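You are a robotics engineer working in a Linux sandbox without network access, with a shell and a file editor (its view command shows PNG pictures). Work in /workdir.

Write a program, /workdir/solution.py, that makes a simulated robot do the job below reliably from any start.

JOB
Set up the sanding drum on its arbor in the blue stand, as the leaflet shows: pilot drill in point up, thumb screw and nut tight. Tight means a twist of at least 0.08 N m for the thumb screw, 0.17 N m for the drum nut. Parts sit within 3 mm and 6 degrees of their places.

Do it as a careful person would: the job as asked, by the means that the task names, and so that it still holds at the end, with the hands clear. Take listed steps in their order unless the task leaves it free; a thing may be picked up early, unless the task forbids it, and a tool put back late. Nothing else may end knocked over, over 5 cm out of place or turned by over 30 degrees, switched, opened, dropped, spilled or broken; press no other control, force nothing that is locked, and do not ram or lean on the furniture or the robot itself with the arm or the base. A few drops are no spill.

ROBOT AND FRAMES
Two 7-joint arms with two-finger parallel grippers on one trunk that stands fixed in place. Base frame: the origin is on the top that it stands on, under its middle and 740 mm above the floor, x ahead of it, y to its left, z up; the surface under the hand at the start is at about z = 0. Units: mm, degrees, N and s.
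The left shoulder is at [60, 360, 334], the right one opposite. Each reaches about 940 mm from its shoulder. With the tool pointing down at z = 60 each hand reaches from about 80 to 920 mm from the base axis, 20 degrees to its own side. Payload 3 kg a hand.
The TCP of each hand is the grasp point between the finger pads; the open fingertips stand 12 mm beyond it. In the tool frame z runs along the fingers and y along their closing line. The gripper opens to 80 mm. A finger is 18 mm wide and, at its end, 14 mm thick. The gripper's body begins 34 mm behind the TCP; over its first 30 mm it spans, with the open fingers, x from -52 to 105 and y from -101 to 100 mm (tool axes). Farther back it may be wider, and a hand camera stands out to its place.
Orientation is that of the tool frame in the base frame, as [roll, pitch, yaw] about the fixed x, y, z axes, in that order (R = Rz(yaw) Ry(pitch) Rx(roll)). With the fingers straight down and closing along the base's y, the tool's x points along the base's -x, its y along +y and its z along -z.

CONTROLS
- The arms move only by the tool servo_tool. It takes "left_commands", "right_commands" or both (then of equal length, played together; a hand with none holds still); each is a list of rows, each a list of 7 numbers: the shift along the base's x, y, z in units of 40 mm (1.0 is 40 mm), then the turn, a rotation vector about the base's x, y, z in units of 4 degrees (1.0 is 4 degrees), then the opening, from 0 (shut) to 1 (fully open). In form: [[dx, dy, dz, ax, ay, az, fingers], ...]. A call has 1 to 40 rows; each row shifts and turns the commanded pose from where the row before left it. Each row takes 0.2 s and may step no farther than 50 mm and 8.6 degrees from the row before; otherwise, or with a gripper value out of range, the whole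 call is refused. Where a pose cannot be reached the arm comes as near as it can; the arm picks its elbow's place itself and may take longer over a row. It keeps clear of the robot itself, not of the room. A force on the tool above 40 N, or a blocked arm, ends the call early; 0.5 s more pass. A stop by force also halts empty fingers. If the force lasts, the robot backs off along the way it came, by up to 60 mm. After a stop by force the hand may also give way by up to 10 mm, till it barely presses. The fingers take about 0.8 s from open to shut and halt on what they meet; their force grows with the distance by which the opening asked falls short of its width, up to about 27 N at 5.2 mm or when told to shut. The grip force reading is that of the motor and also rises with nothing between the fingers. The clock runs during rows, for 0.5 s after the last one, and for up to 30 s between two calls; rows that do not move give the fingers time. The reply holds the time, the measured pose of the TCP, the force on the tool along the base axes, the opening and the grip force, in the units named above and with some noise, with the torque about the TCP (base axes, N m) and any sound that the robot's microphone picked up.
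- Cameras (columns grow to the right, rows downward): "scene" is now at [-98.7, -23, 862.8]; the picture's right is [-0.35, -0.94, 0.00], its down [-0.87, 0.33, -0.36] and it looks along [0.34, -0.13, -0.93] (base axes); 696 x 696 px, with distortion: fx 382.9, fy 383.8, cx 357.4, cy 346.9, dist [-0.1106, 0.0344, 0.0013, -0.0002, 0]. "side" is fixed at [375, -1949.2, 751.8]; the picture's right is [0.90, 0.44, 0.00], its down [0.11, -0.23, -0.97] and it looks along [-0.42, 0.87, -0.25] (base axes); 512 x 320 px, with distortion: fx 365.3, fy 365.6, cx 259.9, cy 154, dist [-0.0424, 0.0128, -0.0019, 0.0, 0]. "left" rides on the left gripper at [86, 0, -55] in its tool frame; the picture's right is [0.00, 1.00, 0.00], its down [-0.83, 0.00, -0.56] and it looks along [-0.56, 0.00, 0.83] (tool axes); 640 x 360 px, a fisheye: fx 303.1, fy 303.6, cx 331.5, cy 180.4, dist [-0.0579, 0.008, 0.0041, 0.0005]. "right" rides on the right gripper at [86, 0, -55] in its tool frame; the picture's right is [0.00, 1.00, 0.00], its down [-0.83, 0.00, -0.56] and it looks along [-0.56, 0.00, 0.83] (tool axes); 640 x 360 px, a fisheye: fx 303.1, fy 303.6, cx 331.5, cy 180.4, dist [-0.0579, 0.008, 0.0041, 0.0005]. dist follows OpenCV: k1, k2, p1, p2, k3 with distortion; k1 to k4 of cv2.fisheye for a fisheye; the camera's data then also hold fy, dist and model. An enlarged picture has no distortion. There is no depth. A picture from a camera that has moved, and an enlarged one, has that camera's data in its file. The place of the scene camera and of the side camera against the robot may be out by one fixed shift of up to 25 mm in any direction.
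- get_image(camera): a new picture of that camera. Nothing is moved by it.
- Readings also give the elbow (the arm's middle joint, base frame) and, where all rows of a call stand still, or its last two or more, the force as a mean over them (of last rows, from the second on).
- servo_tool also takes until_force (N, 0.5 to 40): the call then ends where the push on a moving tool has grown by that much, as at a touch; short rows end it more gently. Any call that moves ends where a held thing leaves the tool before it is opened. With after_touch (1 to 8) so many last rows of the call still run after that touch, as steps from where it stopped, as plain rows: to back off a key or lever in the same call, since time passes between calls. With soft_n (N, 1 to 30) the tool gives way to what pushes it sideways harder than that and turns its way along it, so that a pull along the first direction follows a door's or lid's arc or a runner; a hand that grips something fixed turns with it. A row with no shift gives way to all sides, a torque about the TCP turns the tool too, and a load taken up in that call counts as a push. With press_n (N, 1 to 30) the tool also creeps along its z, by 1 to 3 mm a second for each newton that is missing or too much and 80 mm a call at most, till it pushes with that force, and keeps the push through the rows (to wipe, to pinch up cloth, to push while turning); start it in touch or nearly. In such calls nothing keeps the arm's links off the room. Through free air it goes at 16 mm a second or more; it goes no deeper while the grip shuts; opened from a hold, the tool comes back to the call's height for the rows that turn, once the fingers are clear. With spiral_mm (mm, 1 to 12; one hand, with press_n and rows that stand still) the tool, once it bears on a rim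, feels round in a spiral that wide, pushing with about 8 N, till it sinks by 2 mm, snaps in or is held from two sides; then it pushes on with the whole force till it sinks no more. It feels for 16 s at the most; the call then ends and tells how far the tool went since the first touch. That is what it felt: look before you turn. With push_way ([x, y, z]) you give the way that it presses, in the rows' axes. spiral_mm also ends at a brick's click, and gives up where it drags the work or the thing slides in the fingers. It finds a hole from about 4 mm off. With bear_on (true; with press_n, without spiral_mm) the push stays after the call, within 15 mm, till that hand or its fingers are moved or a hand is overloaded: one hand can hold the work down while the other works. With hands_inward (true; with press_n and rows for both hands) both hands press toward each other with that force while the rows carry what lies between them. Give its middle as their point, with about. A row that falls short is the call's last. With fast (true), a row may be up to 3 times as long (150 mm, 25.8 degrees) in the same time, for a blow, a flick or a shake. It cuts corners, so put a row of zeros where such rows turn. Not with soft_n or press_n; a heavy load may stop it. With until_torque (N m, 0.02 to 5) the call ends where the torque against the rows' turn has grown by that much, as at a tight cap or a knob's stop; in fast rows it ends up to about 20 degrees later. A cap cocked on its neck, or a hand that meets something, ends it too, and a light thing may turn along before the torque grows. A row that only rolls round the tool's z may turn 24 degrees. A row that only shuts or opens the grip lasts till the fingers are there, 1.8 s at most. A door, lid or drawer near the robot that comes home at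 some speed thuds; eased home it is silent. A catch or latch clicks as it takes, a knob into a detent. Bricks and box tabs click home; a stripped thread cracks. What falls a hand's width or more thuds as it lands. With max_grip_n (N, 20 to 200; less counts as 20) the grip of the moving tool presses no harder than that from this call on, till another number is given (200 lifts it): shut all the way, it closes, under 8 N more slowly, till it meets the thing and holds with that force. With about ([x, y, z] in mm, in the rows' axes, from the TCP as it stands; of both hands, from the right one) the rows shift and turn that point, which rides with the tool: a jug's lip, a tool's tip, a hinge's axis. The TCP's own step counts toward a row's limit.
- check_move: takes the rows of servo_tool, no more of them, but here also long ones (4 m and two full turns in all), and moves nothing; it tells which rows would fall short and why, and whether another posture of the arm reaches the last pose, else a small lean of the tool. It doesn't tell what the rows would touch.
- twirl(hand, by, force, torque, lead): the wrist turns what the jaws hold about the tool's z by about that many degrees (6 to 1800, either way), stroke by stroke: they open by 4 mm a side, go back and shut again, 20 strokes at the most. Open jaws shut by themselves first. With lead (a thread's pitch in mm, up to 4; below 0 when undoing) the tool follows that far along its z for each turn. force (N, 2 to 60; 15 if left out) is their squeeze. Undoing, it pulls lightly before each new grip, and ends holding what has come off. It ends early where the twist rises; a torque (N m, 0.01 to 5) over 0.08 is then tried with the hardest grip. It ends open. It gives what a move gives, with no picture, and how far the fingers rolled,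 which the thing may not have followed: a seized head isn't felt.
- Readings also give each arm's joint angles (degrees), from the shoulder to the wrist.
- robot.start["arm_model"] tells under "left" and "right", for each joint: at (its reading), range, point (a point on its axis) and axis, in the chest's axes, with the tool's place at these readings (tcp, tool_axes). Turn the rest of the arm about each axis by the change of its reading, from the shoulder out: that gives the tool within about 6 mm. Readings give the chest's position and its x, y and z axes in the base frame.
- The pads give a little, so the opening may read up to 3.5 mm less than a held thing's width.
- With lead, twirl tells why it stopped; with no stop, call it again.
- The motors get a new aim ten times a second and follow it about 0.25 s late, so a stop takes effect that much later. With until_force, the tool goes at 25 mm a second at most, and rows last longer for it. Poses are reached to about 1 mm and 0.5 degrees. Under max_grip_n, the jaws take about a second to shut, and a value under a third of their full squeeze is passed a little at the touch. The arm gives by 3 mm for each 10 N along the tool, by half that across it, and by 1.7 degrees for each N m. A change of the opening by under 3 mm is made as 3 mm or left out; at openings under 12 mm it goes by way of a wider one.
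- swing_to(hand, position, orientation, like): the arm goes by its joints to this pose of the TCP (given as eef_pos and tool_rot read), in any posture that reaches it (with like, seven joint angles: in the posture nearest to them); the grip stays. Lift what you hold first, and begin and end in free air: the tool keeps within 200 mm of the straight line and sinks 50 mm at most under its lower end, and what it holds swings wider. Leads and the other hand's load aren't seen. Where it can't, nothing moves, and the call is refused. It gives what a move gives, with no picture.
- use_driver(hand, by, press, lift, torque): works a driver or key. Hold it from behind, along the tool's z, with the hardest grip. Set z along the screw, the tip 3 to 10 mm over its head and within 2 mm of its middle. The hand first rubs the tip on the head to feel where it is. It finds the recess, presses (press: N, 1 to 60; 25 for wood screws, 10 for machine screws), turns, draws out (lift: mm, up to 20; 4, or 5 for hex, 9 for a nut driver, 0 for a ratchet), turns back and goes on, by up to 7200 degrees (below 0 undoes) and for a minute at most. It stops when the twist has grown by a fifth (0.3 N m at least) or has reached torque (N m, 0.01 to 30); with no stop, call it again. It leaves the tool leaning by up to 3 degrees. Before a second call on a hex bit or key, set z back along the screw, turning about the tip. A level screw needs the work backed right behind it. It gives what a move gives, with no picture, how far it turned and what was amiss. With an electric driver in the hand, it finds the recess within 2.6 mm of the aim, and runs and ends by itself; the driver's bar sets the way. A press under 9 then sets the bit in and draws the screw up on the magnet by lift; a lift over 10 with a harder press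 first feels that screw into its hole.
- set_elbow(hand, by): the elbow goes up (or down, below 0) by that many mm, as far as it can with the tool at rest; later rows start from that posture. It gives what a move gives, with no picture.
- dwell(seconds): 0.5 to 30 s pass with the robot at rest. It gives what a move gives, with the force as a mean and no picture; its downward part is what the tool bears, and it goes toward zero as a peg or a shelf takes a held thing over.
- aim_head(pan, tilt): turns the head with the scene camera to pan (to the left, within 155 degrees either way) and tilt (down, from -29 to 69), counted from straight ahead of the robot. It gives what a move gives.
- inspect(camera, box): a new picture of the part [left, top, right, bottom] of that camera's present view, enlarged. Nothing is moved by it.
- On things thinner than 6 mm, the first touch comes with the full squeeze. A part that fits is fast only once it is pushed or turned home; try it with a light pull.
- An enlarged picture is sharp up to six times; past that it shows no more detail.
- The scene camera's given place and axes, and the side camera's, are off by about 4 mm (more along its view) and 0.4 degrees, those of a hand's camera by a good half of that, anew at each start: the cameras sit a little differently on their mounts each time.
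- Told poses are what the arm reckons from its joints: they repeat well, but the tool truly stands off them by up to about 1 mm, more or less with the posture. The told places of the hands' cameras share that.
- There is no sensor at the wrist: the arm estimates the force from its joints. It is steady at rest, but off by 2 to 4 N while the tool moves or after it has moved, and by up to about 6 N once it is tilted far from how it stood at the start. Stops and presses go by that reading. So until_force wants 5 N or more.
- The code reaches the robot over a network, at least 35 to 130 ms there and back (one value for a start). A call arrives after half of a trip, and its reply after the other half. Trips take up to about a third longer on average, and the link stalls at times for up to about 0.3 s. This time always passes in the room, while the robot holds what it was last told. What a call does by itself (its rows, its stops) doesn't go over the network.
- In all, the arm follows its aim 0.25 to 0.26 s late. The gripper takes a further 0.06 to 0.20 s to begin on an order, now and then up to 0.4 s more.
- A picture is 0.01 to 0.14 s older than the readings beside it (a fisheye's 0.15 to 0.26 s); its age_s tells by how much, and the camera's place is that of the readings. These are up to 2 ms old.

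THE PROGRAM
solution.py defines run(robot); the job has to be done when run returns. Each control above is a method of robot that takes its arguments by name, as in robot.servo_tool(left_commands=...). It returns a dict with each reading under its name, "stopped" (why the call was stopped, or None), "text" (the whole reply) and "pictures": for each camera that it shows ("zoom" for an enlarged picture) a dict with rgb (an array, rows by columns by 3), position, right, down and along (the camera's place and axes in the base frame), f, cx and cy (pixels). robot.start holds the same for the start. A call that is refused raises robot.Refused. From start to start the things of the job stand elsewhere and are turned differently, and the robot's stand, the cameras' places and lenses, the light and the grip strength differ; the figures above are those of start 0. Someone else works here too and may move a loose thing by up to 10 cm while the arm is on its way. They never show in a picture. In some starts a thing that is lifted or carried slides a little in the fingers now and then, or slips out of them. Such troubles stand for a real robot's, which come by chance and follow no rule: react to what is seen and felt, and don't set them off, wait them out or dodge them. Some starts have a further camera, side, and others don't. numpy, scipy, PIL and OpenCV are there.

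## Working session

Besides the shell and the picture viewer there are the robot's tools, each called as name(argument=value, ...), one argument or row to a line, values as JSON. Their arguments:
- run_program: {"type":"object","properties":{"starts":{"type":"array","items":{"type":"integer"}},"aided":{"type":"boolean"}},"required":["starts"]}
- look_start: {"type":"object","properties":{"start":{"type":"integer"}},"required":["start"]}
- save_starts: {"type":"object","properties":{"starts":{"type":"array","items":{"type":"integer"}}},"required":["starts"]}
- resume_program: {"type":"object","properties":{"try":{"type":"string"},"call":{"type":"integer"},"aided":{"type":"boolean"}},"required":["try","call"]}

Start 0 reads:
t: 0.0
left_eef_pos: [626.8, 5.9, 298.9]
left_tool_rot: [-179.9, 0.1, 180.0]
left_wrist_force: [0.0, 0.0, 0.0]
left_ft_torque: [0.0, 0.0, 0.0]
left_grip_width: 79.9
left_finger_force: 0.1
left_joint angles: [27.3, 22.7, 5.5, 92.6, -2.3, 64.8, 33.4]
left_elbow: [232.0, 261.9, 594.1]
right_eef_pos: [489.7, -484.8, 363.4]
right_tool_rot: [180.0, 0.0, 179.8]
right_wrist_force: [0.0, 0.0, 0.0]
right_ft_torque: [0.0, 0.0, 0.0]
right_grip_width: 79.9
right_finger_force: 0.1
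right_joint angles: [-17.0, -18.7, 0.7, 134.0, 0.3, 64.7, -16.3]
right_elbow: [37.9, -352.1, 659.8]
chest position: [0.1, -0.2, 333.8]
chest axes: [[1.0, 0.0004, 0.0], [-0.0004, 1.0, 0.0], [0.0, 0.0, 1.0]]
head pan, tilt: [-20.5, 68.8]
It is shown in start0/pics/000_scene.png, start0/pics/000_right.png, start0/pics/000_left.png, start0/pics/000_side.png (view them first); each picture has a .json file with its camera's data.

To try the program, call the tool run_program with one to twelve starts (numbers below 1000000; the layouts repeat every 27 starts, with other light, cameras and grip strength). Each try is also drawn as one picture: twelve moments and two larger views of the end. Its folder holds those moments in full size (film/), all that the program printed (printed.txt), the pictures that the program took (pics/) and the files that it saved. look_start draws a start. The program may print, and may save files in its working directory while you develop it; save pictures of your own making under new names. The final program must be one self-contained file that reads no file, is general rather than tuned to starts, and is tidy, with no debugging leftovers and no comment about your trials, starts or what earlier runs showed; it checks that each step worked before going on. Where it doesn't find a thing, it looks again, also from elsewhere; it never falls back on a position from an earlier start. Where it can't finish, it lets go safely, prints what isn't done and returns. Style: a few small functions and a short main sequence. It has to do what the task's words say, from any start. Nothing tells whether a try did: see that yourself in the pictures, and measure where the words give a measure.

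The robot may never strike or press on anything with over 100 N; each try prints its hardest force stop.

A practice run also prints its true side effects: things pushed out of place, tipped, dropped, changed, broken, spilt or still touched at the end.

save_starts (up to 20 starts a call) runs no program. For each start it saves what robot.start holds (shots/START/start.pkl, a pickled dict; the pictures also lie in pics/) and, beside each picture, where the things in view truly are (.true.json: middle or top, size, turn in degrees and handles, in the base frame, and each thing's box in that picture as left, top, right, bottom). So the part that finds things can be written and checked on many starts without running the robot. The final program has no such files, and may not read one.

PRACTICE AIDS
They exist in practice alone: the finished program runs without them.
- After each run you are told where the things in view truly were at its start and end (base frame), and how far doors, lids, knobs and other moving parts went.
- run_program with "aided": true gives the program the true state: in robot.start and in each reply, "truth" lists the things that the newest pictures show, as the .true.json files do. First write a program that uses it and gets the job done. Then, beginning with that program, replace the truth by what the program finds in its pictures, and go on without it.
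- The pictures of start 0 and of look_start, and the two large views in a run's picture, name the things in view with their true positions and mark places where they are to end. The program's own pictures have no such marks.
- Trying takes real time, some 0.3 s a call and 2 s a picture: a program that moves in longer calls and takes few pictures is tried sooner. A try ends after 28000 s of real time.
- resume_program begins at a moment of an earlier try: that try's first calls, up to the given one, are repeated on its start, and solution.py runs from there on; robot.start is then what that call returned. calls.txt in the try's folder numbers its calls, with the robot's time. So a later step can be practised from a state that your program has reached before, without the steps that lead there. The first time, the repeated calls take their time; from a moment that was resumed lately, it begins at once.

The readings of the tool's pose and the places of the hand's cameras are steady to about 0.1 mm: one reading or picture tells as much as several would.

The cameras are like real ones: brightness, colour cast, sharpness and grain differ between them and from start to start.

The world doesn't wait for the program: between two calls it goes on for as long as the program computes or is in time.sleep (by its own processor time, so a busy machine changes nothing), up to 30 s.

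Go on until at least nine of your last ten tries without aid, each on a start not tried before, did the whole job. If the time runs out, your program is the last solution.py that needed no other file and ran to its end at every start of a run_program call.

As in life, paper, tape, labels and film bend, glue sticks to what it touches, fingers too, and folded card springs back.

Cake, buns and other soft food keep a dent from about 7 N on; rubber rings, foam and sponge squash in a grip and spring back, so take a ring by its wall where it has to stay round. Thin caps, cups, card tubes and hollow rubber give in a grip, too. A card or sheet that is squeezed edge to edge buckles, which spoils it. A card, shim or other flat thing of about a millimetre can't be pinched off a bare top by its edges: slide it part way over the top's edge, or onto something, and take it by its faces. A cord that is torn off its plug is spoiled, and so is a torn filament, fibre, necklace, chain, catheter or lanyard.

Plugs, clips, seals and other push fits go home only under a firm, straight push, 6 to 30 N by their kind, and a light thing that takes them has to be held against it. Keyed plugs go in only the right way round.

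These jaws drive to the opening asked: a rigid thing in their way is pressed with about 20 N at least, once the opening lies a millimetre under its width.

```bash
cd /workdir; ls -laR . | head -50; cat start0/pics/*.json; nproc; free -g; python3 -c "import cv2, numpy, scipy; print(cv2.__version__, numpy.__version__, scipy.__version__)"
```

```text
.:
total 16
drwxr-xr-x  4 agent agent 4096 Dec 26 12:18 .
drwxr-xr-x 22 root  root  4096 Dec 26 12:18 ..
drwxr-xr-x  2 agent agent 4096 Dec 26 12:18 pics
drwxr-xr-x  3 agent agent 4096 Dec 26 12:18 start0

./pics:
total 8
drwxr-xr-x 2 agent agent 4096 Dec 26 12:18 .
drwxr-xr-x 4 agent agent 4096 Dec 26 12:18 ..

./start0:
total 12
drwxr-xr-x 3 agent agent 4096 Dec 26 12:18 .
drwxr-xr-x 4 agent agent 4096 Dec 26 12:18 ..
drwxr-xr-x 2 agent agent 4096 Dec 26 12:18 pics

./start0/pics:
total 1572
drwxr-xr-x 2 agent agent   4096 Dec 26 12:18 .
drwxr-xr-x 3 agent agent   4096 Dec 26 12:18 ..
-rw-r--r-- 1 agent agent    267 Jan  1  1970 000_left.json
-rw-r--r-- 1 agent agent 295436 Jan  1  1970 000_left.png
-rw-r--r-- 1 agent agent    267 Jan  1  1970 000_right.json
-rw-r--r-- 1 agent agent 322730 Jan  1  1970 000_right.png
-rw-r--r-- 1 agent agent    273 Jan  1  1970 000_scene.json
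-rw-r--r-- 1 agent agent 697829 Jan  1  1970 000_scene.png
-rw-r--r-- 1 agent agent    271 Jan  1  1970 000_side.json
-rw-r--r-- 1 agent agent 259854 Jan  1  1970 000_side.png
{"position": [540.9, 4.9, 353.1], "right": [-0.0003, 1.0, -0.0007], "down": [0.8273, 0.0006, 0.5618], "along": [0.5618, -0.0004, -0.8273], "f": 303.1, "cx": 331.5, "cy": 180.4, "fy": 303.6, "dist": [-0.0579, 0.008, 0.0041, 0.0005], "model": "fisheye", "age_s": 0.201}{"position": [403.5, -484.1, 418.0], "right": [0.0023, 1.0, 0.0008], "down": [0.8279, -0.0023, 0.561], "along": [0.561, -0.0005, -0.8279], "f": 303.1, "cx": 331.5, "cy": 180.4, "fy": 303.6, "dist": [-0.0579, 0.008, 0.0041, 0.0005], "model": "fisheye", "age_s": 0.171}{"position": [-98.7, -23.0, 862.8], "right": [-0.3504, -0.9366, 0.0], "down": [-0.8729, 0.3266, -0.3624], "along": [0.3394, -0.127, -0.932], "f": 382.9, "cx": 357.4, "cy": 346.9, "fy": 383.8, "dist": [-0.1106, 0.0344, 0.0013, -0.0002, 0], "model": "radial", "age_s": 0.017}{"position": [375.0, -1949.2, 751.8], "right": [0.9003, 0.4352, 0.0], "down": [0.1097, -0.2269, -0.9677], "along": [-0.4212, 0.8713, -0.252], "f": 365.3, "cx": 259.9, "cy": 154.0, "fy": 365.6, "dist": [-0.0424, 0.0128, -0.0019, 0.0, 0], "model": "radial", "age_s": 0.027}2
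               total        used        free      shared  buff/cache   available
Mem:               3           0           3           0           0           3
Swap:              0           0           0
4.12.0 2.3.5 1.16.1
```

View /workdir/start0/pics/000_scene.png

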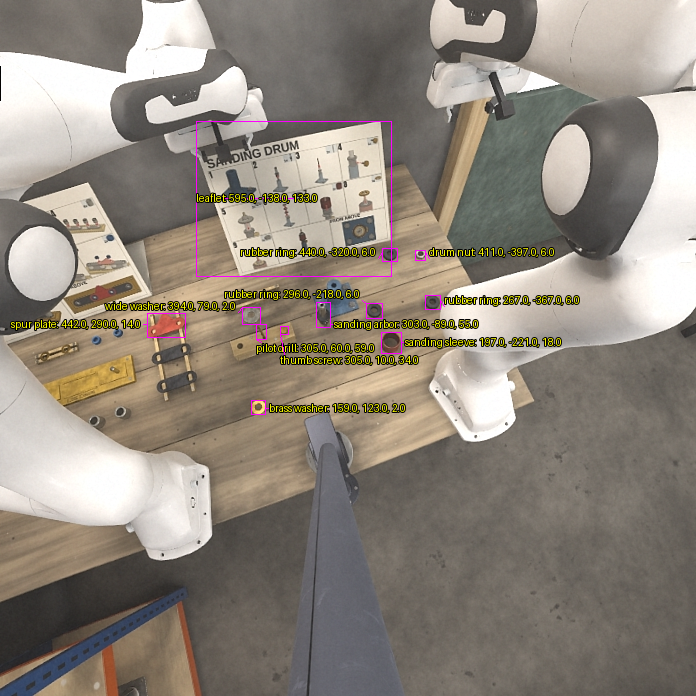

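View /workdir/start0/pics/000_right.png

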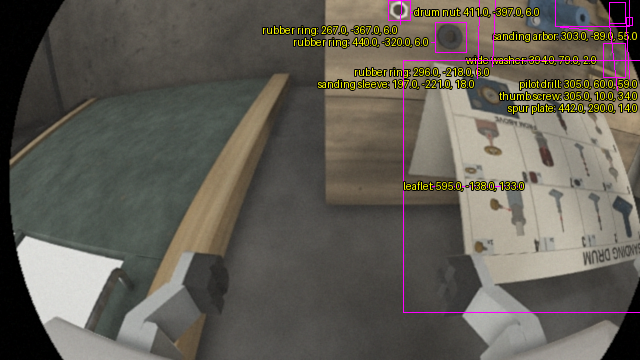

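View /workdir/start0/pics/000_left.png

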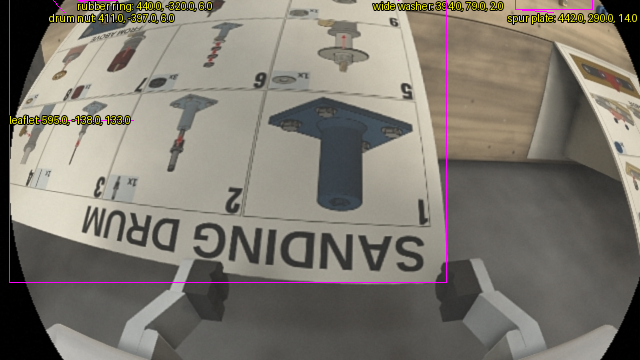

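View /workdir/start0/pics/000_side.png

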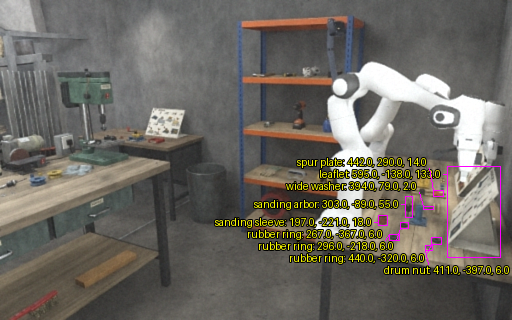

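save_starts(
  starts=[0,1,2,3,4,5,6,7,8,9,10,11,12,13],
)

```text
shots/0: start.pkl, pics/000_scene.true.json, pics/000_right.true.json, pics/000_left.true.json, pics/000_side.true.json
shots/1: start.pkl, pics/000_scene.true.json, pics/000_right.true.json, pics/000_left.true.json, pics/000_side.true.json
shots/2: start.pkl, pics/000_scene.true.json, pics/000_right.true.json, pics/000_left.true.json, pics/000_side.true.json
shots/3: start.pkl, pics/000_scene.true.json, pics/000_right.true.json, pics/000_left.true.json, pics/000_side.true.json
shots/4: start.pkl, pics/000_scene.true.json, pics/000_right.true.json, pics/000_left.true.json, pics/000_side.true.json
shots/5: start.pkl, pics/000_scene.true.json, pics/000_right.true.json, pics/000_left.true.json, pics/000_side.true.json
shots/6: start.pkl, pics/000_scene.true.json, pics/000_right.true.json, pics/000_left.true.json, pics/000_side.true.json
shots/7: start.pkl, pics/000_scene.true.json, pics/000_right.true.json, pics/000_left.true.json, pics/000_side.true.json
shots/8: start.pkl, pics/000_scene.true.json, pics/000_right.true.json, pics/000_left.true.json, pics/000_side.true.json
shots/9: start.pkl, pics/000_scene.true.json, pics/000_right.true.json, pics/000_left.true.json, pics/000_side.true.json
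shots/10: start.pkl, pics/000_scene.true.json, pics/000_right.true.json, pics/000_left.true.json, pics/000_side.true.json
shots/11: start.pkl, pics/000_scene.true.json, pics/000_right.true.json, pics/000_left.true.json, pics/000_side.true.json
shots/12: start.pkl, pics/000_scene.true.json, pics/000_right.true.json, pics/000_left.true.json, pics/000_side.true.json
shots/13: start.pkl, pics/000_scene.true.json, pics/000_right.true.json, pics/000_left.true.json, pics/000_side.true.json
```

```bash
cd /workdir; cat > solution.py <<'EOF'
import numpy as np
from PIL import Image
def run(robot):
    print(robot.start.keys())
    print(robot.start['text'])
    print(robot.start['arm_model'])
    print(robot.start.get('truth'))
    for i,box in enumerate([[195,115,395,280],[200,140,300,215],[290,120,390,200],[210,195,310,280],[300,180,400,260],[220,270,330,380],[300,260,410,370]]):
        r=robot.inspect(camera='scene',box=box)
        print(r['text'])
        print({k:v for k,v in r['pictures']['zoom'].items() if k!='rgb'}, r['pictures']['zoom']['rgb'].shape)
EOF
```

```text
(no output)
```

run_program(
  starts=[0],
  aided=true,
)

```text
start 0: the program ran to its end; ended at 1 s after 7 calls; force stops 0; side effects: none; picture: runs/002_start0/film.png
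truly, at the start (base frame, mm): sanding arbor middle [303.0, -89.0, 55.0], turned -177.0 degrees; pilot drill middle [305.0, 60.0, 59.0], turned 90.0 degrees; wide washer middle [394.0, 79.0, 2.0], turned 88.0 degrees; rubber ring middle [296.0, -218.0, 6.0], turned 103.0 degrees; rubber ring middle [267.0, -367.0, 6.0], turned -67.0 degrees; rubber ring middle [440.0, -320.0, 6.0], turned -71.0 degrees; sanding sleeve middle [197.0, -221.0, 18.0], turned -137.0 degrees; brass washer middle [159.0, 123.0, 2.0], turned -140.0 degrees; thumb screw middle [305.0, 10.0, 34.0], turned 90.0 degrees; drum nut middle [411.0, -397.0, 6.0], turned 86.0 degrees; leaflet middle [595.0, -138.0, 133.0], turned -94.0 degrees; spur plate middle [442.0, 290.0, 14.0], turned -90.0 degrees
truly, at the end (base frame, mm): sanding arbor middle [303.0, -89.0, 55.0], turned -177.0 degrees; pilot drill middle [305.0, 60.0, 59.0], turned 90.0 degrees; wide washer middle [394.0, 79.0, 2.0], turned 88.0 degrees; rubber ring middle [296.0, -218.0, 6.0], turned 103.0 degrees; rubber ring middle [267.0, -367.0, 6.0], turned -67.0 degrees; rubber ring middle [440.0, -320.0, 6.0], turned -71.0 degrees; sanding sleeve middle [197.0, -221.0, 18.0], turned -137.0 degrees; brass washer middle [159.0, 123.0, 2.0], turned -140.0 degrees; thumb screw middle [305.0, 10.0, 34.0], turned 90.0 degrees; drum nut middle [411.0, -397.0, 6.0], turned 86.0 degrees; leaflet middle [595.0, -138.0, 133.0], turned -94.0 degrees; spur plate middle [442.0, 290.0, 14.0], turned -90.0 degrees
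.0, 'tilt': 0, 'foot_top_z': [22.0, 46.0]}, {'name': 'drum nut', 'centre': [411.0, -397.0, 6.0], 'size': [24.0, 28.0, 11.0], 'yaw': 86.0, 'tilt': 0, 'foot_top_z': [0.0, 11.0]}, {'name': 'leaflet', 'centre': [595.0, -138.0, 133.0], 'size': [420.0, 193.0, 265.0], 'yaw': -94.0, 'tilt': 0, 'foot_top_z': [0.0, 265.0]}, {'name': 'spur plate', 'centre': [442.0, 290.0, 14.0], 'size': [98.0, 56.0, 4.0], 'yaw': -90.0, 'tilt': 0, 'foot_top_z': [12.0, 16.0]}]
3.29 times; it has an f, cx and cy of its own
{'position': array([-98.7, -23. , 862.8]), 'right': array([-0.3508, -0.9365,  0.    ]), 'down': array([-0.8728,  0.3269, -0.3624]), 'along': array([ 0.3394, -0.1271, -0.932 ]), 'f': 1261.3, 'cx': 566.5, 'cy': 862.8, 'age_s': 0.03} (696, 696, 3)
6.51 times; it has an f, cx and cy of its own
{'position': array([-98.7, -23. , 862.8]), 'right': array([-0.3508, -0.9364,  0.    ]), 'down': array([-0.8728,  0.327 , -0.3624]), 'along': array([ 0.3393, -0.1271, -0.932 ]), 'f': 2490.8, 'cx': 1075.5, 'cy': 1489.8, 'age_s': 0.02} (696, 696, 3)
6.68 times; it has an f, cx and cy of its own
{'position': array([-98.7, -23. , 862.8]), 'right': array([-0.3508, -0.9364,  0.    ]), 'down': array([-0.8728,  0.327 , -0.3624]), 'along': array([ 0.3393, -0.1271, -0.932 ]), 'f': 2557.5, 'cx': 469.1, 'cy': 1635.3, 'age_s': 0.043} (696, 696, 3)
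6.64 times; it has an f, cx and cy of its own
{'position': array([-98.7, -23. , 862.8]), 'right': array([-0.3508, -0.9365,  0.    ]), 'down': array([-0.8728,  0.327 , -0.3624]), 'along': array([ 0.3393, -0.1271, -0.932 ]), 'f': 2542.2, 'cx': 1012.2, 'cy': 1091.5, 'age_s': 0.043} (696, 696, 3)
6.80 times; it has an f, cx and cy of its own
{'position': array([-98.7, -23. , 862.8]), 'right': array([-0.3508, -0.9365,  0.    ]), 'down': array([-0.8728,  0.327 , -0.3624]), 'along': array([ 0.3393, -0.1271, -0.932 ]), 'f': 2602.5, 'cx': 399.6, 'cy': 1224.4, 'age_s': 0.043} (696, 696, 3)
6.19 times; it has an f, cx and cy of its own
{'position': array([-98.7, -23. , 862.8]), 'right': array([-0.3508, -0.9365,  0.    ]), 'down': array([-0.8728,  0.327 , -0.3624]), 'along': array([ 0.3393, -0.1271, -0.932 ]), 'f': 2369.1, 'cx': 865.8, 'cy': 486.6, 'age_s': 0.032} (696, 696, 3)
6.27 times; it has an f, cx and cy of its own
{'position': array([-98.7, -23. , 862.8]), 'right': array([-0.3508, -0.9365,  0.    ]), 'down': array([-0.8728,  0.3269, -0.3624]), 'along': array([ 0.3393, -0.1271, -0.932 ]), 'f': 2401.8, 'cx': 363.1, 'cy': 549.8, 'age_s': 0.042} (696, 696, 3)
```

```bash
cd /workdir; ls -R runs/002_start0 shots/0; cat runs/002_start0/printed.txt | head -40; cat shots/0/pics/000_scene.true.json
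```

```text
runs/002_start0:
calls.txt
film
film.png
pics
printed.txt
solution.py

runs/002_start0/film:
00_0s.png
01_0s.png
02_0s.png
03_0s.png
04_0s.png
05_0s.png
06_1s.png
07_1s.png
08_1s.png
09_1s.png
10_1s.png
11_1s.png

runs/002_start0/pics:
000_left.json
000_left.png
000_right.json
000_right.png
000_scene.json
000_scene.png
000_side.json
000_side.png
001_zoom.json
001_zoom.png
002_zoom.json
002_zoom.png
003_zoom.json
003_zoom.png
004_zoom.json
004_zoom.png
005_zoom.json
005_zoom.png
006_zoom.json
006_zoom.png
007_zoom.json
007_zoom.png

shots/0:
pics
start.pkl

shots/0/pics:
000_left.json
000_left.png
000_left.true.json
000_right.json
000_right.png
000_right.true.json
000_scene.json
000_scene.png
000_scene.true.json
000_side.json
000_side.png
000_side.true.json
dict_keys(['stopped', 'text', 't', 'left_eef_pos', 'left_tool_rot', 'left_wrist_force', 'left_ft_torque', 'left_grip_width', 'left_finger_force', 'left_joint angles', 'left_elbow', 'right_eef_pos', 'right_tool_rot', 'right_wrist_force', 'right_ft_torque', 'right_grip_width', 'right_finger_force', 'right_joint angles', 'right_elbow', 'chest position', 'chest axes', 'head pan, tilt', 'truth', 'pictures', 'arm_model'])
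t: 0.0
left_eef_pos: [626.8, 5.9, 298.9]
left_tool_rot: [-179.9, 0.1, 180.0]
left_wrist_force: [0.0, 0.0, 0.0]
left_ft_torque: [0.0, 0.0, 0.0]
left_grip_width: 79.9
left_finger_force: 0.1
left_joint angles: [27.3, 22.7, 5.5, 92.6, -2.3, 64.8, 33.4]
left_elbow: [232.0, 261.9, 594.1]
right_eef_pos: [489.7, -484.8, 363.4]
right_tool_rot: [180.0, 0.0, 179.8]
right_wrist_force: [0.0, 0.0, 0.0]
right_ft_torque: [0.0, 0.0, 0.0]
right_grip_width: 79.9
right_finger_force: 0.1
right_joint angles: [-17.0, -18.7, 0.7, 134.0, 0.3, 64.7, -16.3]
right_elbow: [37.9, -352.1, 659.8]
chest position: [0.1, -0.2, 333.8]
chest axes: [[1.0, 0.0004, 0.0], [-0.0004, 1.0, 0.0], [0.0, 0.0, 1.0]]
head pan, tilt: [-20.5, 68.8]
{'left': {'at': [27.32, 22.66, 5.52, 92.56, -2.32, 64.81, 33.37], 'range': [[-164.0, 164.0], [-99.0, 99.0], [-164.0, 164.0], [6.0, 174.0], [-164.0, 164.0], [-33.0, 179.0], [-209.0, 119.0]], 'point': [[60.0, 360.0, 0.0], [60.0, 360.0, 0.0], [168.2, 304.1, 291.6], [231.8, 262.3, 260.0], [553.2, 54.4, 171.7], [553.2, 54.4, 171.7], [626.7, 5.8, 64.9]], 'axis': [[0.0, 0.0, -1.0], [0.459, 0.8885, 0.0], [-0.3423, 0.1768, -0.9228], [0.5357, 0.8436, -0.0371], [-0.7559, 0.4987, 0.4242], [0.5505, 0.8348, -0.0004], [-0.001, 0.0011, 1.0]], 'slides': [False, False, False, False, False, False, False], 'tcp': [626.8, 5.7, -35.1], 'tool_axes': [[-1.0, 0.0006, -0.001], [0.0006, 1.0, -0.0011], [0.001, -0.0011, -1.0]]}, 'right': {'at': [-17.02, -18.69, 0.74, 133.99, 0.29, 64.72, -16.27], 'range': [[-164.0, 164.0], [-99.0, 99.0], [-164.0, 164.0], [6.0, 174.0], [-164.0, 164.0], [-33.0, 179.0], [-209.0, 119.0]], 'point': [[60.0, -360.0, 0.0], [60.0, -360.0, 0.0], [-36.8, -330.4, 299.4], [38.2, -352.2, 325.8], [405.1, -460.0, 236.3], [405.1, -460.0, 236.3], [489.5, -484.9, 129.3]], 'axis': [[0.0, 0.0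, 1.0], [0.2927, 0.9562, 0.0], [-0.3065, 0.0938, 0.9472], [0.2811, 0.9597, -0.0041], [0.8672, -0.2558, -0.4273], [0.2831, 0.9591, 0.0004], [-0.0001, 0.0004, -1.0]], 'slides': [False, False, False, False, False, False, False], 'tcp': [489.5, -484.9, 29.3], 'tool_axes': [[-1.0, 0.003, 0.0001], [0.003, 1.0, 0.0004], [-0.0001, 0.0004, -1.0]]}}
[{'name': 'sanding arbor', 'centre': [303.0, -89.0, 55.0], 'size': [33.0, 33.0, 110.0], 'yaw': -177.0, 'tilt': 0, 'foot_top_z': [0.0, 110.0]}, {'name': 'pilot drill', 'centre': [305.0, 60.0, 59.0], 'size': [6.0, 6.0, 110.0], 'yaw': 90.0, 'tilt': 0, 'foot_top_z': [4.0, 114.0]}, {'name': 'wide washer', 'centre': [394.0, 79.0, 2.0], 'size': [47.0, 47.0, 3.0], 'yaw': 88.0, 'tilt': 0, 'foot_top_z': [0.0, 3.0]}, {'name': 'rubber ring', 'centre': [296.0, -218.0, 6.0], 'size': [38.0, 38.0, 12.0], 'yaw': 103.0, 'tilt': 0, 'foot_top_z': [0.0, 12.0]}, {'name': 'rubber ring', 'centre': [267.0, -367.0, 6.0], 'size': [38.0, 38.0, 12.0], 'yaw': -67.0, 'tilt': 0, 'foot_top_z': [0.0, 12.0]}, {'name': 'rubber ring', 'centre': [440.0, -320.0, 6.0], 'size': [38.0, 38.0, 12.0], 'yaw': -71.0, 'tilt': 0, 'foot_top_z': [0.0, 12.0]}, {'name': 'sanding sleeve', 'centre': [197.0, -221.0, 18.0], 'size': [43.0, 43.0, 36.0], 'yaw': -137.0, 'tilt': 0, 'foot_top_z': [0.0, 36.0]}, {'name': 'brass washer', 'centre': [159.0, 123.0, 2.0], 'size': [34.0, 34.0, 3.0], 'yaw': -140.0, 'tilt': 0, 'foot_top_z': [0.0, 3.0]}, {'name': 'thumb screw', 'centre': [305.0, 10.0, 34.0], 'size': [18.0, 18.0, 24.0], 'yaw': 90.0, 'tilt': 0, 'foot_top_z': [22.0, 46.0]}, {'name': 'drum nut', 'centre': [411.0, -397.0, 6.0], 'size': [24.0, 28.0, 11.0], 'yaw': 86.0, 'tilt': 0, 'foot_top_z': [0.0, 11.0]}, {'name': 'leaflet', 'centre': [595.0, -138.0, 133.0], 'size': [420.0, 193.0, 265.0], 'yaw':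 -94.0, 'tilt': 0, 'foot_top_z': [0.0, 265.0]}, {'name': 'spur plate', 'centre': [442.0, 290.0, 14.0], 'size': [98.0, 56.0, 4.0], 'yaw': -90.0, 'tilt': 0, 'foot_top_z': [12.0, 16.0]}]
3.29 times; it has an f, cx and cy of its own
{'position': array([-98.7, -23. , 862.8]), 'right': array([-0.3508, -0.9365,  0.    ]), 'down': array([-0.8728,  0.3269, -0.3624]), 'along': array([ 0.3394, -0.1271, -0.932 ]), 'f': 1261.3, 'cx': 566.5, 'cy': 862.8, 'age_s': 0.03} (696, 696, 3)
6.51 times; it has an f, cx and cy of its own
{'position': array([-98.7, -23. , 862.8]), 'right': array([-0.3508, -0.9364,  0.    ]), 'down': array([-0.8728,  0.327 , -0.3624]), 'along': array([ 0.3393, -0.1271, -0.932 ]), 'f': 2490.8, 'cx': 1075.5, 'cy': 1489.8, 'age_s': 0.02} (696, 696, 3)
6.68 times; it has an f, cx and cy of its own
{'position': array([-98.7, -23. , 862.8]), 'right': array([-0.3508, -0.9364,  0.    ]), 'down': array([-0.8728,  0.327 , -0.3624]), 'along': array([ 0.3393, -0.1271, -0.932 ]), 'f': 2557.5, 'cx': 469.1, 'cy': 1635.3, 'age_s': 0.043} (696, 696, 3)
6.64 times; it has an f, cx and cy of its own
{'position': array([-98.7, -23. , 862.8]), 'right': array([-0.3508, -0.9365,  0.    ]), 'down': array([-0.8728,  0.327 , -0.3624]), 'along': array([ 0.3393, -0.1271, -0.932 ]), 'f': 2542.2, 'cx': 1012.2, 'cy': 1091.5, 'age_s': 0.043} (696, 696, 3)
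6.80 times; it has an f, cx and cy of its own
{'position': array([-98.7, -23. , 862.8]), 'right': array([-0.3508, -0.9365,  0.    ]), 'down': array([-0.8728,  0.327 , -0.3624]), 'along': array([ 0.3393, -0.1271, -0.932 ]), 'f': 2602.5, 'cx': 399.6, 'cy': 1224.4, 'age_s': 0.043} (696, 696, 3)
6.19 times; it has an f, cx and cy of its own
{'position': array([-98.7, -23. , 862.8]), 'right': array([-0.3508, -0.9365,  0.    ]), 'down': array([-0.8728,  0.327 , -0.3624]), 'along': array([ 0.3393, -0.1271, -0.932 ]), 'f': 2369.1, 'cx': 865.8, 'cy': 486.6, 'age_s': 0.032} (696, 696, 3)
6.27 times; it has an f, cx and cy of its own
{'position': array([-98.7, -23. , 862.8]), 'right': array([-0.3508, -0.9365,  0.    ]), 'down': array([-0.8728,  0.3269, -0.3624]), 'along': array([ 0.3393, -0.1271, -0.932 ]), 'f': 2401.8, 'cx': 363.1, 'cy': 549.8, 'age_s': 0.042} (696, 696, 3)
{"time_s": 0.0, "things": [{"name": "sanding arbor", "centre": [303.0, -89.0, 55.0], "size": [33.0, 33.0, 110.0], "yaw": -177.0, "tilt": 0, "foot_top_z": [0.0, 110.0], "box": [316, 302, 330, 327]}, {"name": "pilot drill", "centre": [305.0, 60.0, 59.0], "size": [6.0, 6.0, 110.0], "yaw": 90.0, "tilt": 0, "foot_top_z": [4.0, 114.0], "box": [256, 324, 266, 339]}, {"name": "wide washer", "centre": [394.0, 79.0, 2.0], "size": [47.0, 47.0, 3.0], "yaw": 88.0, "tilt": 0, "foot_top_z": [0.0, 3.0], "box": [242, 307, 260, 324]}, {"name": "rubber ring", "centre": [296.0, -218.0, 6.0], "size": [38.0, 38.0, 12.0], "yaw": 103.0, "tilt": 0, "foot_top_z": [0.0, 12.0], "box": [366, 303, 382, 318]}, {"name": "rubber ring", "centre": [267.0, -367.0, 6.0], "size": [38.0, 38.0, 12.0], "yaw": -67.0, "tilt": 0, "foot_top_z": [0.0, 12.0], "box": [425, 295, 440, 309]}, {"name": "rubber ring", "centre": [440.0, -320.0, 6.0], "size": [38.0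, 38.0, 12.0], "yaw": -71.0, "tilt": 0, "foot_top_z": [0.0, 12.0], "box": [382, 248, 397, 261]}, {"name": "sanding sleeve", "centre": [197.0, -221.0, 18.0], "size": [43.0, 43.0, 36.0], "yaw": -137.0, "tilt": 0, "foot_top_z": [0.0, 36.0], "box": [381, 332, 401, 353]}, {"name": "brass washer", "centre": [159.0, 123.0, 2.0], "size": [34.0, 34.0, 3.0], "yaw": -140.0, "tilt": 0, "foot_top_z": [0.0, 3.0], "box": [251, 400, 265, 414]}, {"name": "thumb screw", "centre": [305.0, 10.0, 34.0], "size": [18.0, 18.0, 24.0], "yaw": 90.0, "tilt": 0, "foot_top_z": [22.0, 46.0], "box": [280, 326, 288, 334]}, {"name": "drum nut", "centre": [411.0, -397.0, 6.0], "size": [24.0, 28.0, 11.0], "yaw": 86.0, "tilt": 0, "foot_top_z": [0.0, 11.0], "box": [415, 250, 425, 260]}, {"name": "leaflet", "centre": [595.0, -138.0, 133.0], "size": [420.0, 193.0, 265.0], "yaw": -94.0, "tilt": 0, "foot_top_z": [0.0, 265.0], "box": [196, 121, 391, 276]}, {"name": "spur plate", "centre": [442.0, 290.0, 14.0], "size": [98.0, 56.0, 4.0], "yaw": -90.0, "tilt": 0, "foot_top_z": [12.0, 16.0], "box": [147, 313, 185, 337]}]}
```

View /workdir/runs/002_start0/pics/001_zoom.png

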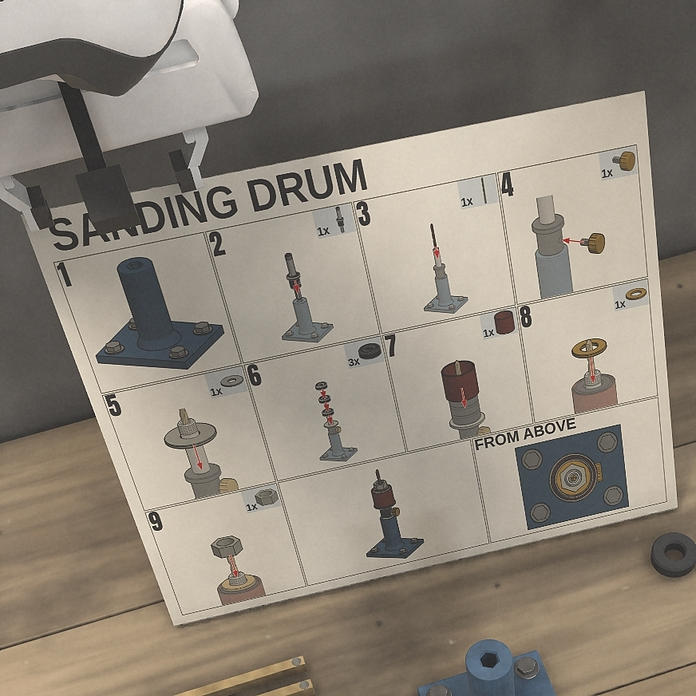

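View /workdir/runs/002_start0/pics/003_zoom.png

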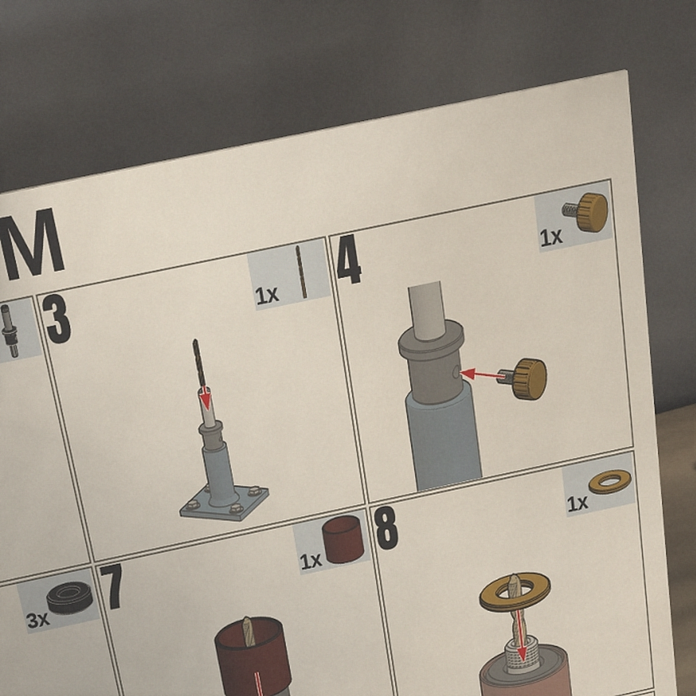

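View /workdir/runs/002_start0/pics/004_zoom.png

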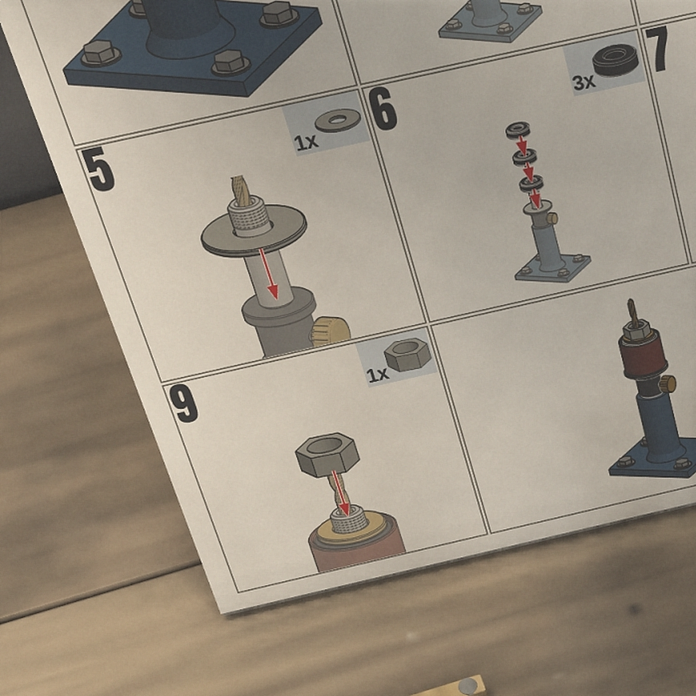

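View /workdir/runs/002_start0/pics/006_zoom.png

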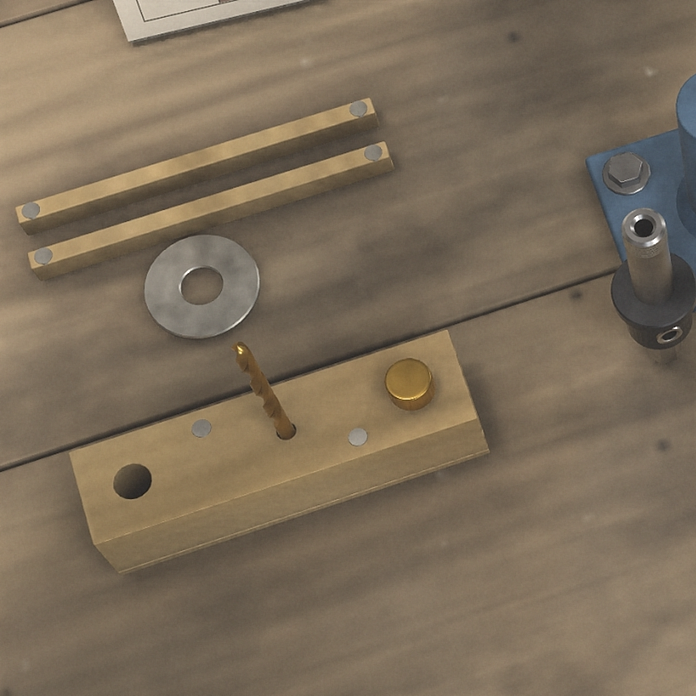

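View /workdir/runs/002_start0/pics/007_zoom.png

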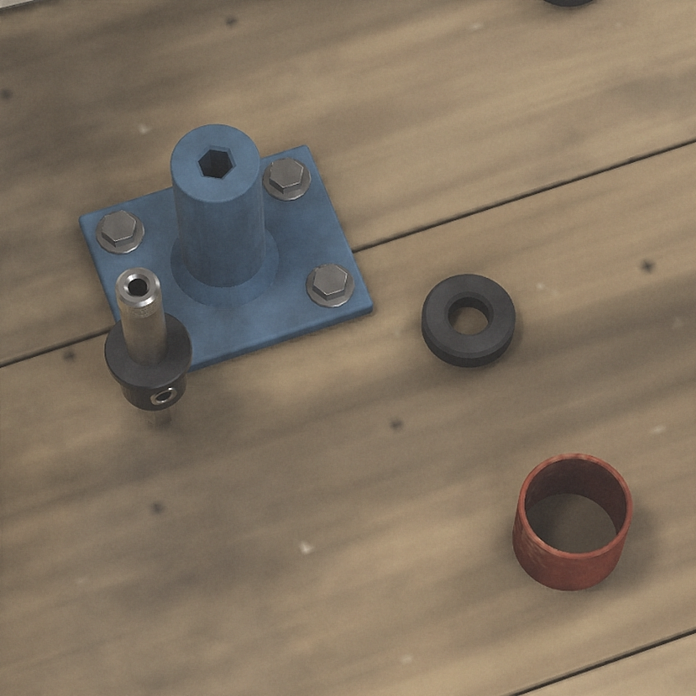

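save_starts(
  starts=[14,15,16],
)

```text
shots/14: start.pkl, pics/000_scene.true.json, pics/000_right.true.json, pics/000_left.true.json, pics/000_side.true.json
shots/15: start.pkl, pics/000_scene.true.json, pics/000_right.true.json, pics/000_left.true.json, pics/000_side.true.json
shots/16: start.pkl, pics/000_scene.true.json, pics/000_right.true.json, pics/000_left.true.json, pics/000_side.true.json
```

```bash
cd /workdir; cat > show.py <<'EOF'
import json,pickle,sys
for s in range(17):
    d=pickle.load(open(f'shots/{s}/start.pkl','rb'))
    T={}
    import glob
    for f in glob.glob(f'shots/{s}/pics/*.true.json'):
        for t in json.load(open(f))['things']:
            T[(t['name'],tuple(t['centre']))]=t
    print('==',s,list(d['pictures']),d['left_eef_pos'],d['left_tool_rot'],d['right_eef_pos'],d['right_tool_rot'],d['head pan, tilt'],d['chest position'],d['pictures']['scene']['position'],d['pictures']['scene']['f'],d['pictures']['scene']['rgb'].shape,d['pictures']['left']['f'],d['pictures']['left']['rgb'].shape)
    print('; '.join(f"{t['name']} {[int(c) for c in t['centre']]} y{int(t['yaw'])} t{t['tilt']}" for k,t in sorted(T.items())))
EOF
python3 show.py
```

```text
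== 0 ['scene', 'right', 'left', 'side'] [626.8, 5.9, 298.9] [-179.9, 0.1, 180.0] [489.7, -484.8, 363.4] [180.0, 0.0, 179.8] [-20.5, 68.8] [0.1, -0.2, 333.8] [-98.7 -23.  862.8] 382.9 (696, 696, 3) 303.1 (360, 640, 3)
brass washer [159, 123, 2] y-140 t0; drum nut [411, -397, 6] y86 t0; leaflet [595, -138, 133] y-94 t0; pilot drill [305, 60, 59] y90 t0; rubber ring [267, -367, 6] y-67 t0; rubber ring [296, -218, 6] y103 t0; rubber ring [440, -320, 6] y-71 t0; sanding arbor [303, -89, 55] y-177 t0; sanding sleeve [197, -221, 18] y-137 t0; spur plate [442, 290, 14] y-90 t0; thumb screw [305, 10, 34] y90 t0; wide washer [394, 79, 2] y88 t0Traceback (most recent call last):
  File "/workdir/show.py", line 9, in <module>
    print('==',s,list(d['pictures']),d['left_eef_pos'],d['left_tool_rot'],d['right_eef_pos'],d['right_tool_rot'],d['head pan, tilt'],d['chest position'],d['pictures']['scene']['position'],d['pictures']['scene']['f'],d['pictures']['scene']['rgb'].shape,d['pictures']['left']['f'],d['pictures']['left']['rgb'].shape)
                                                                                                                 ~^^^^^^^^^^^^^^^^^^
KeyError: 'head pan, tilt'
```

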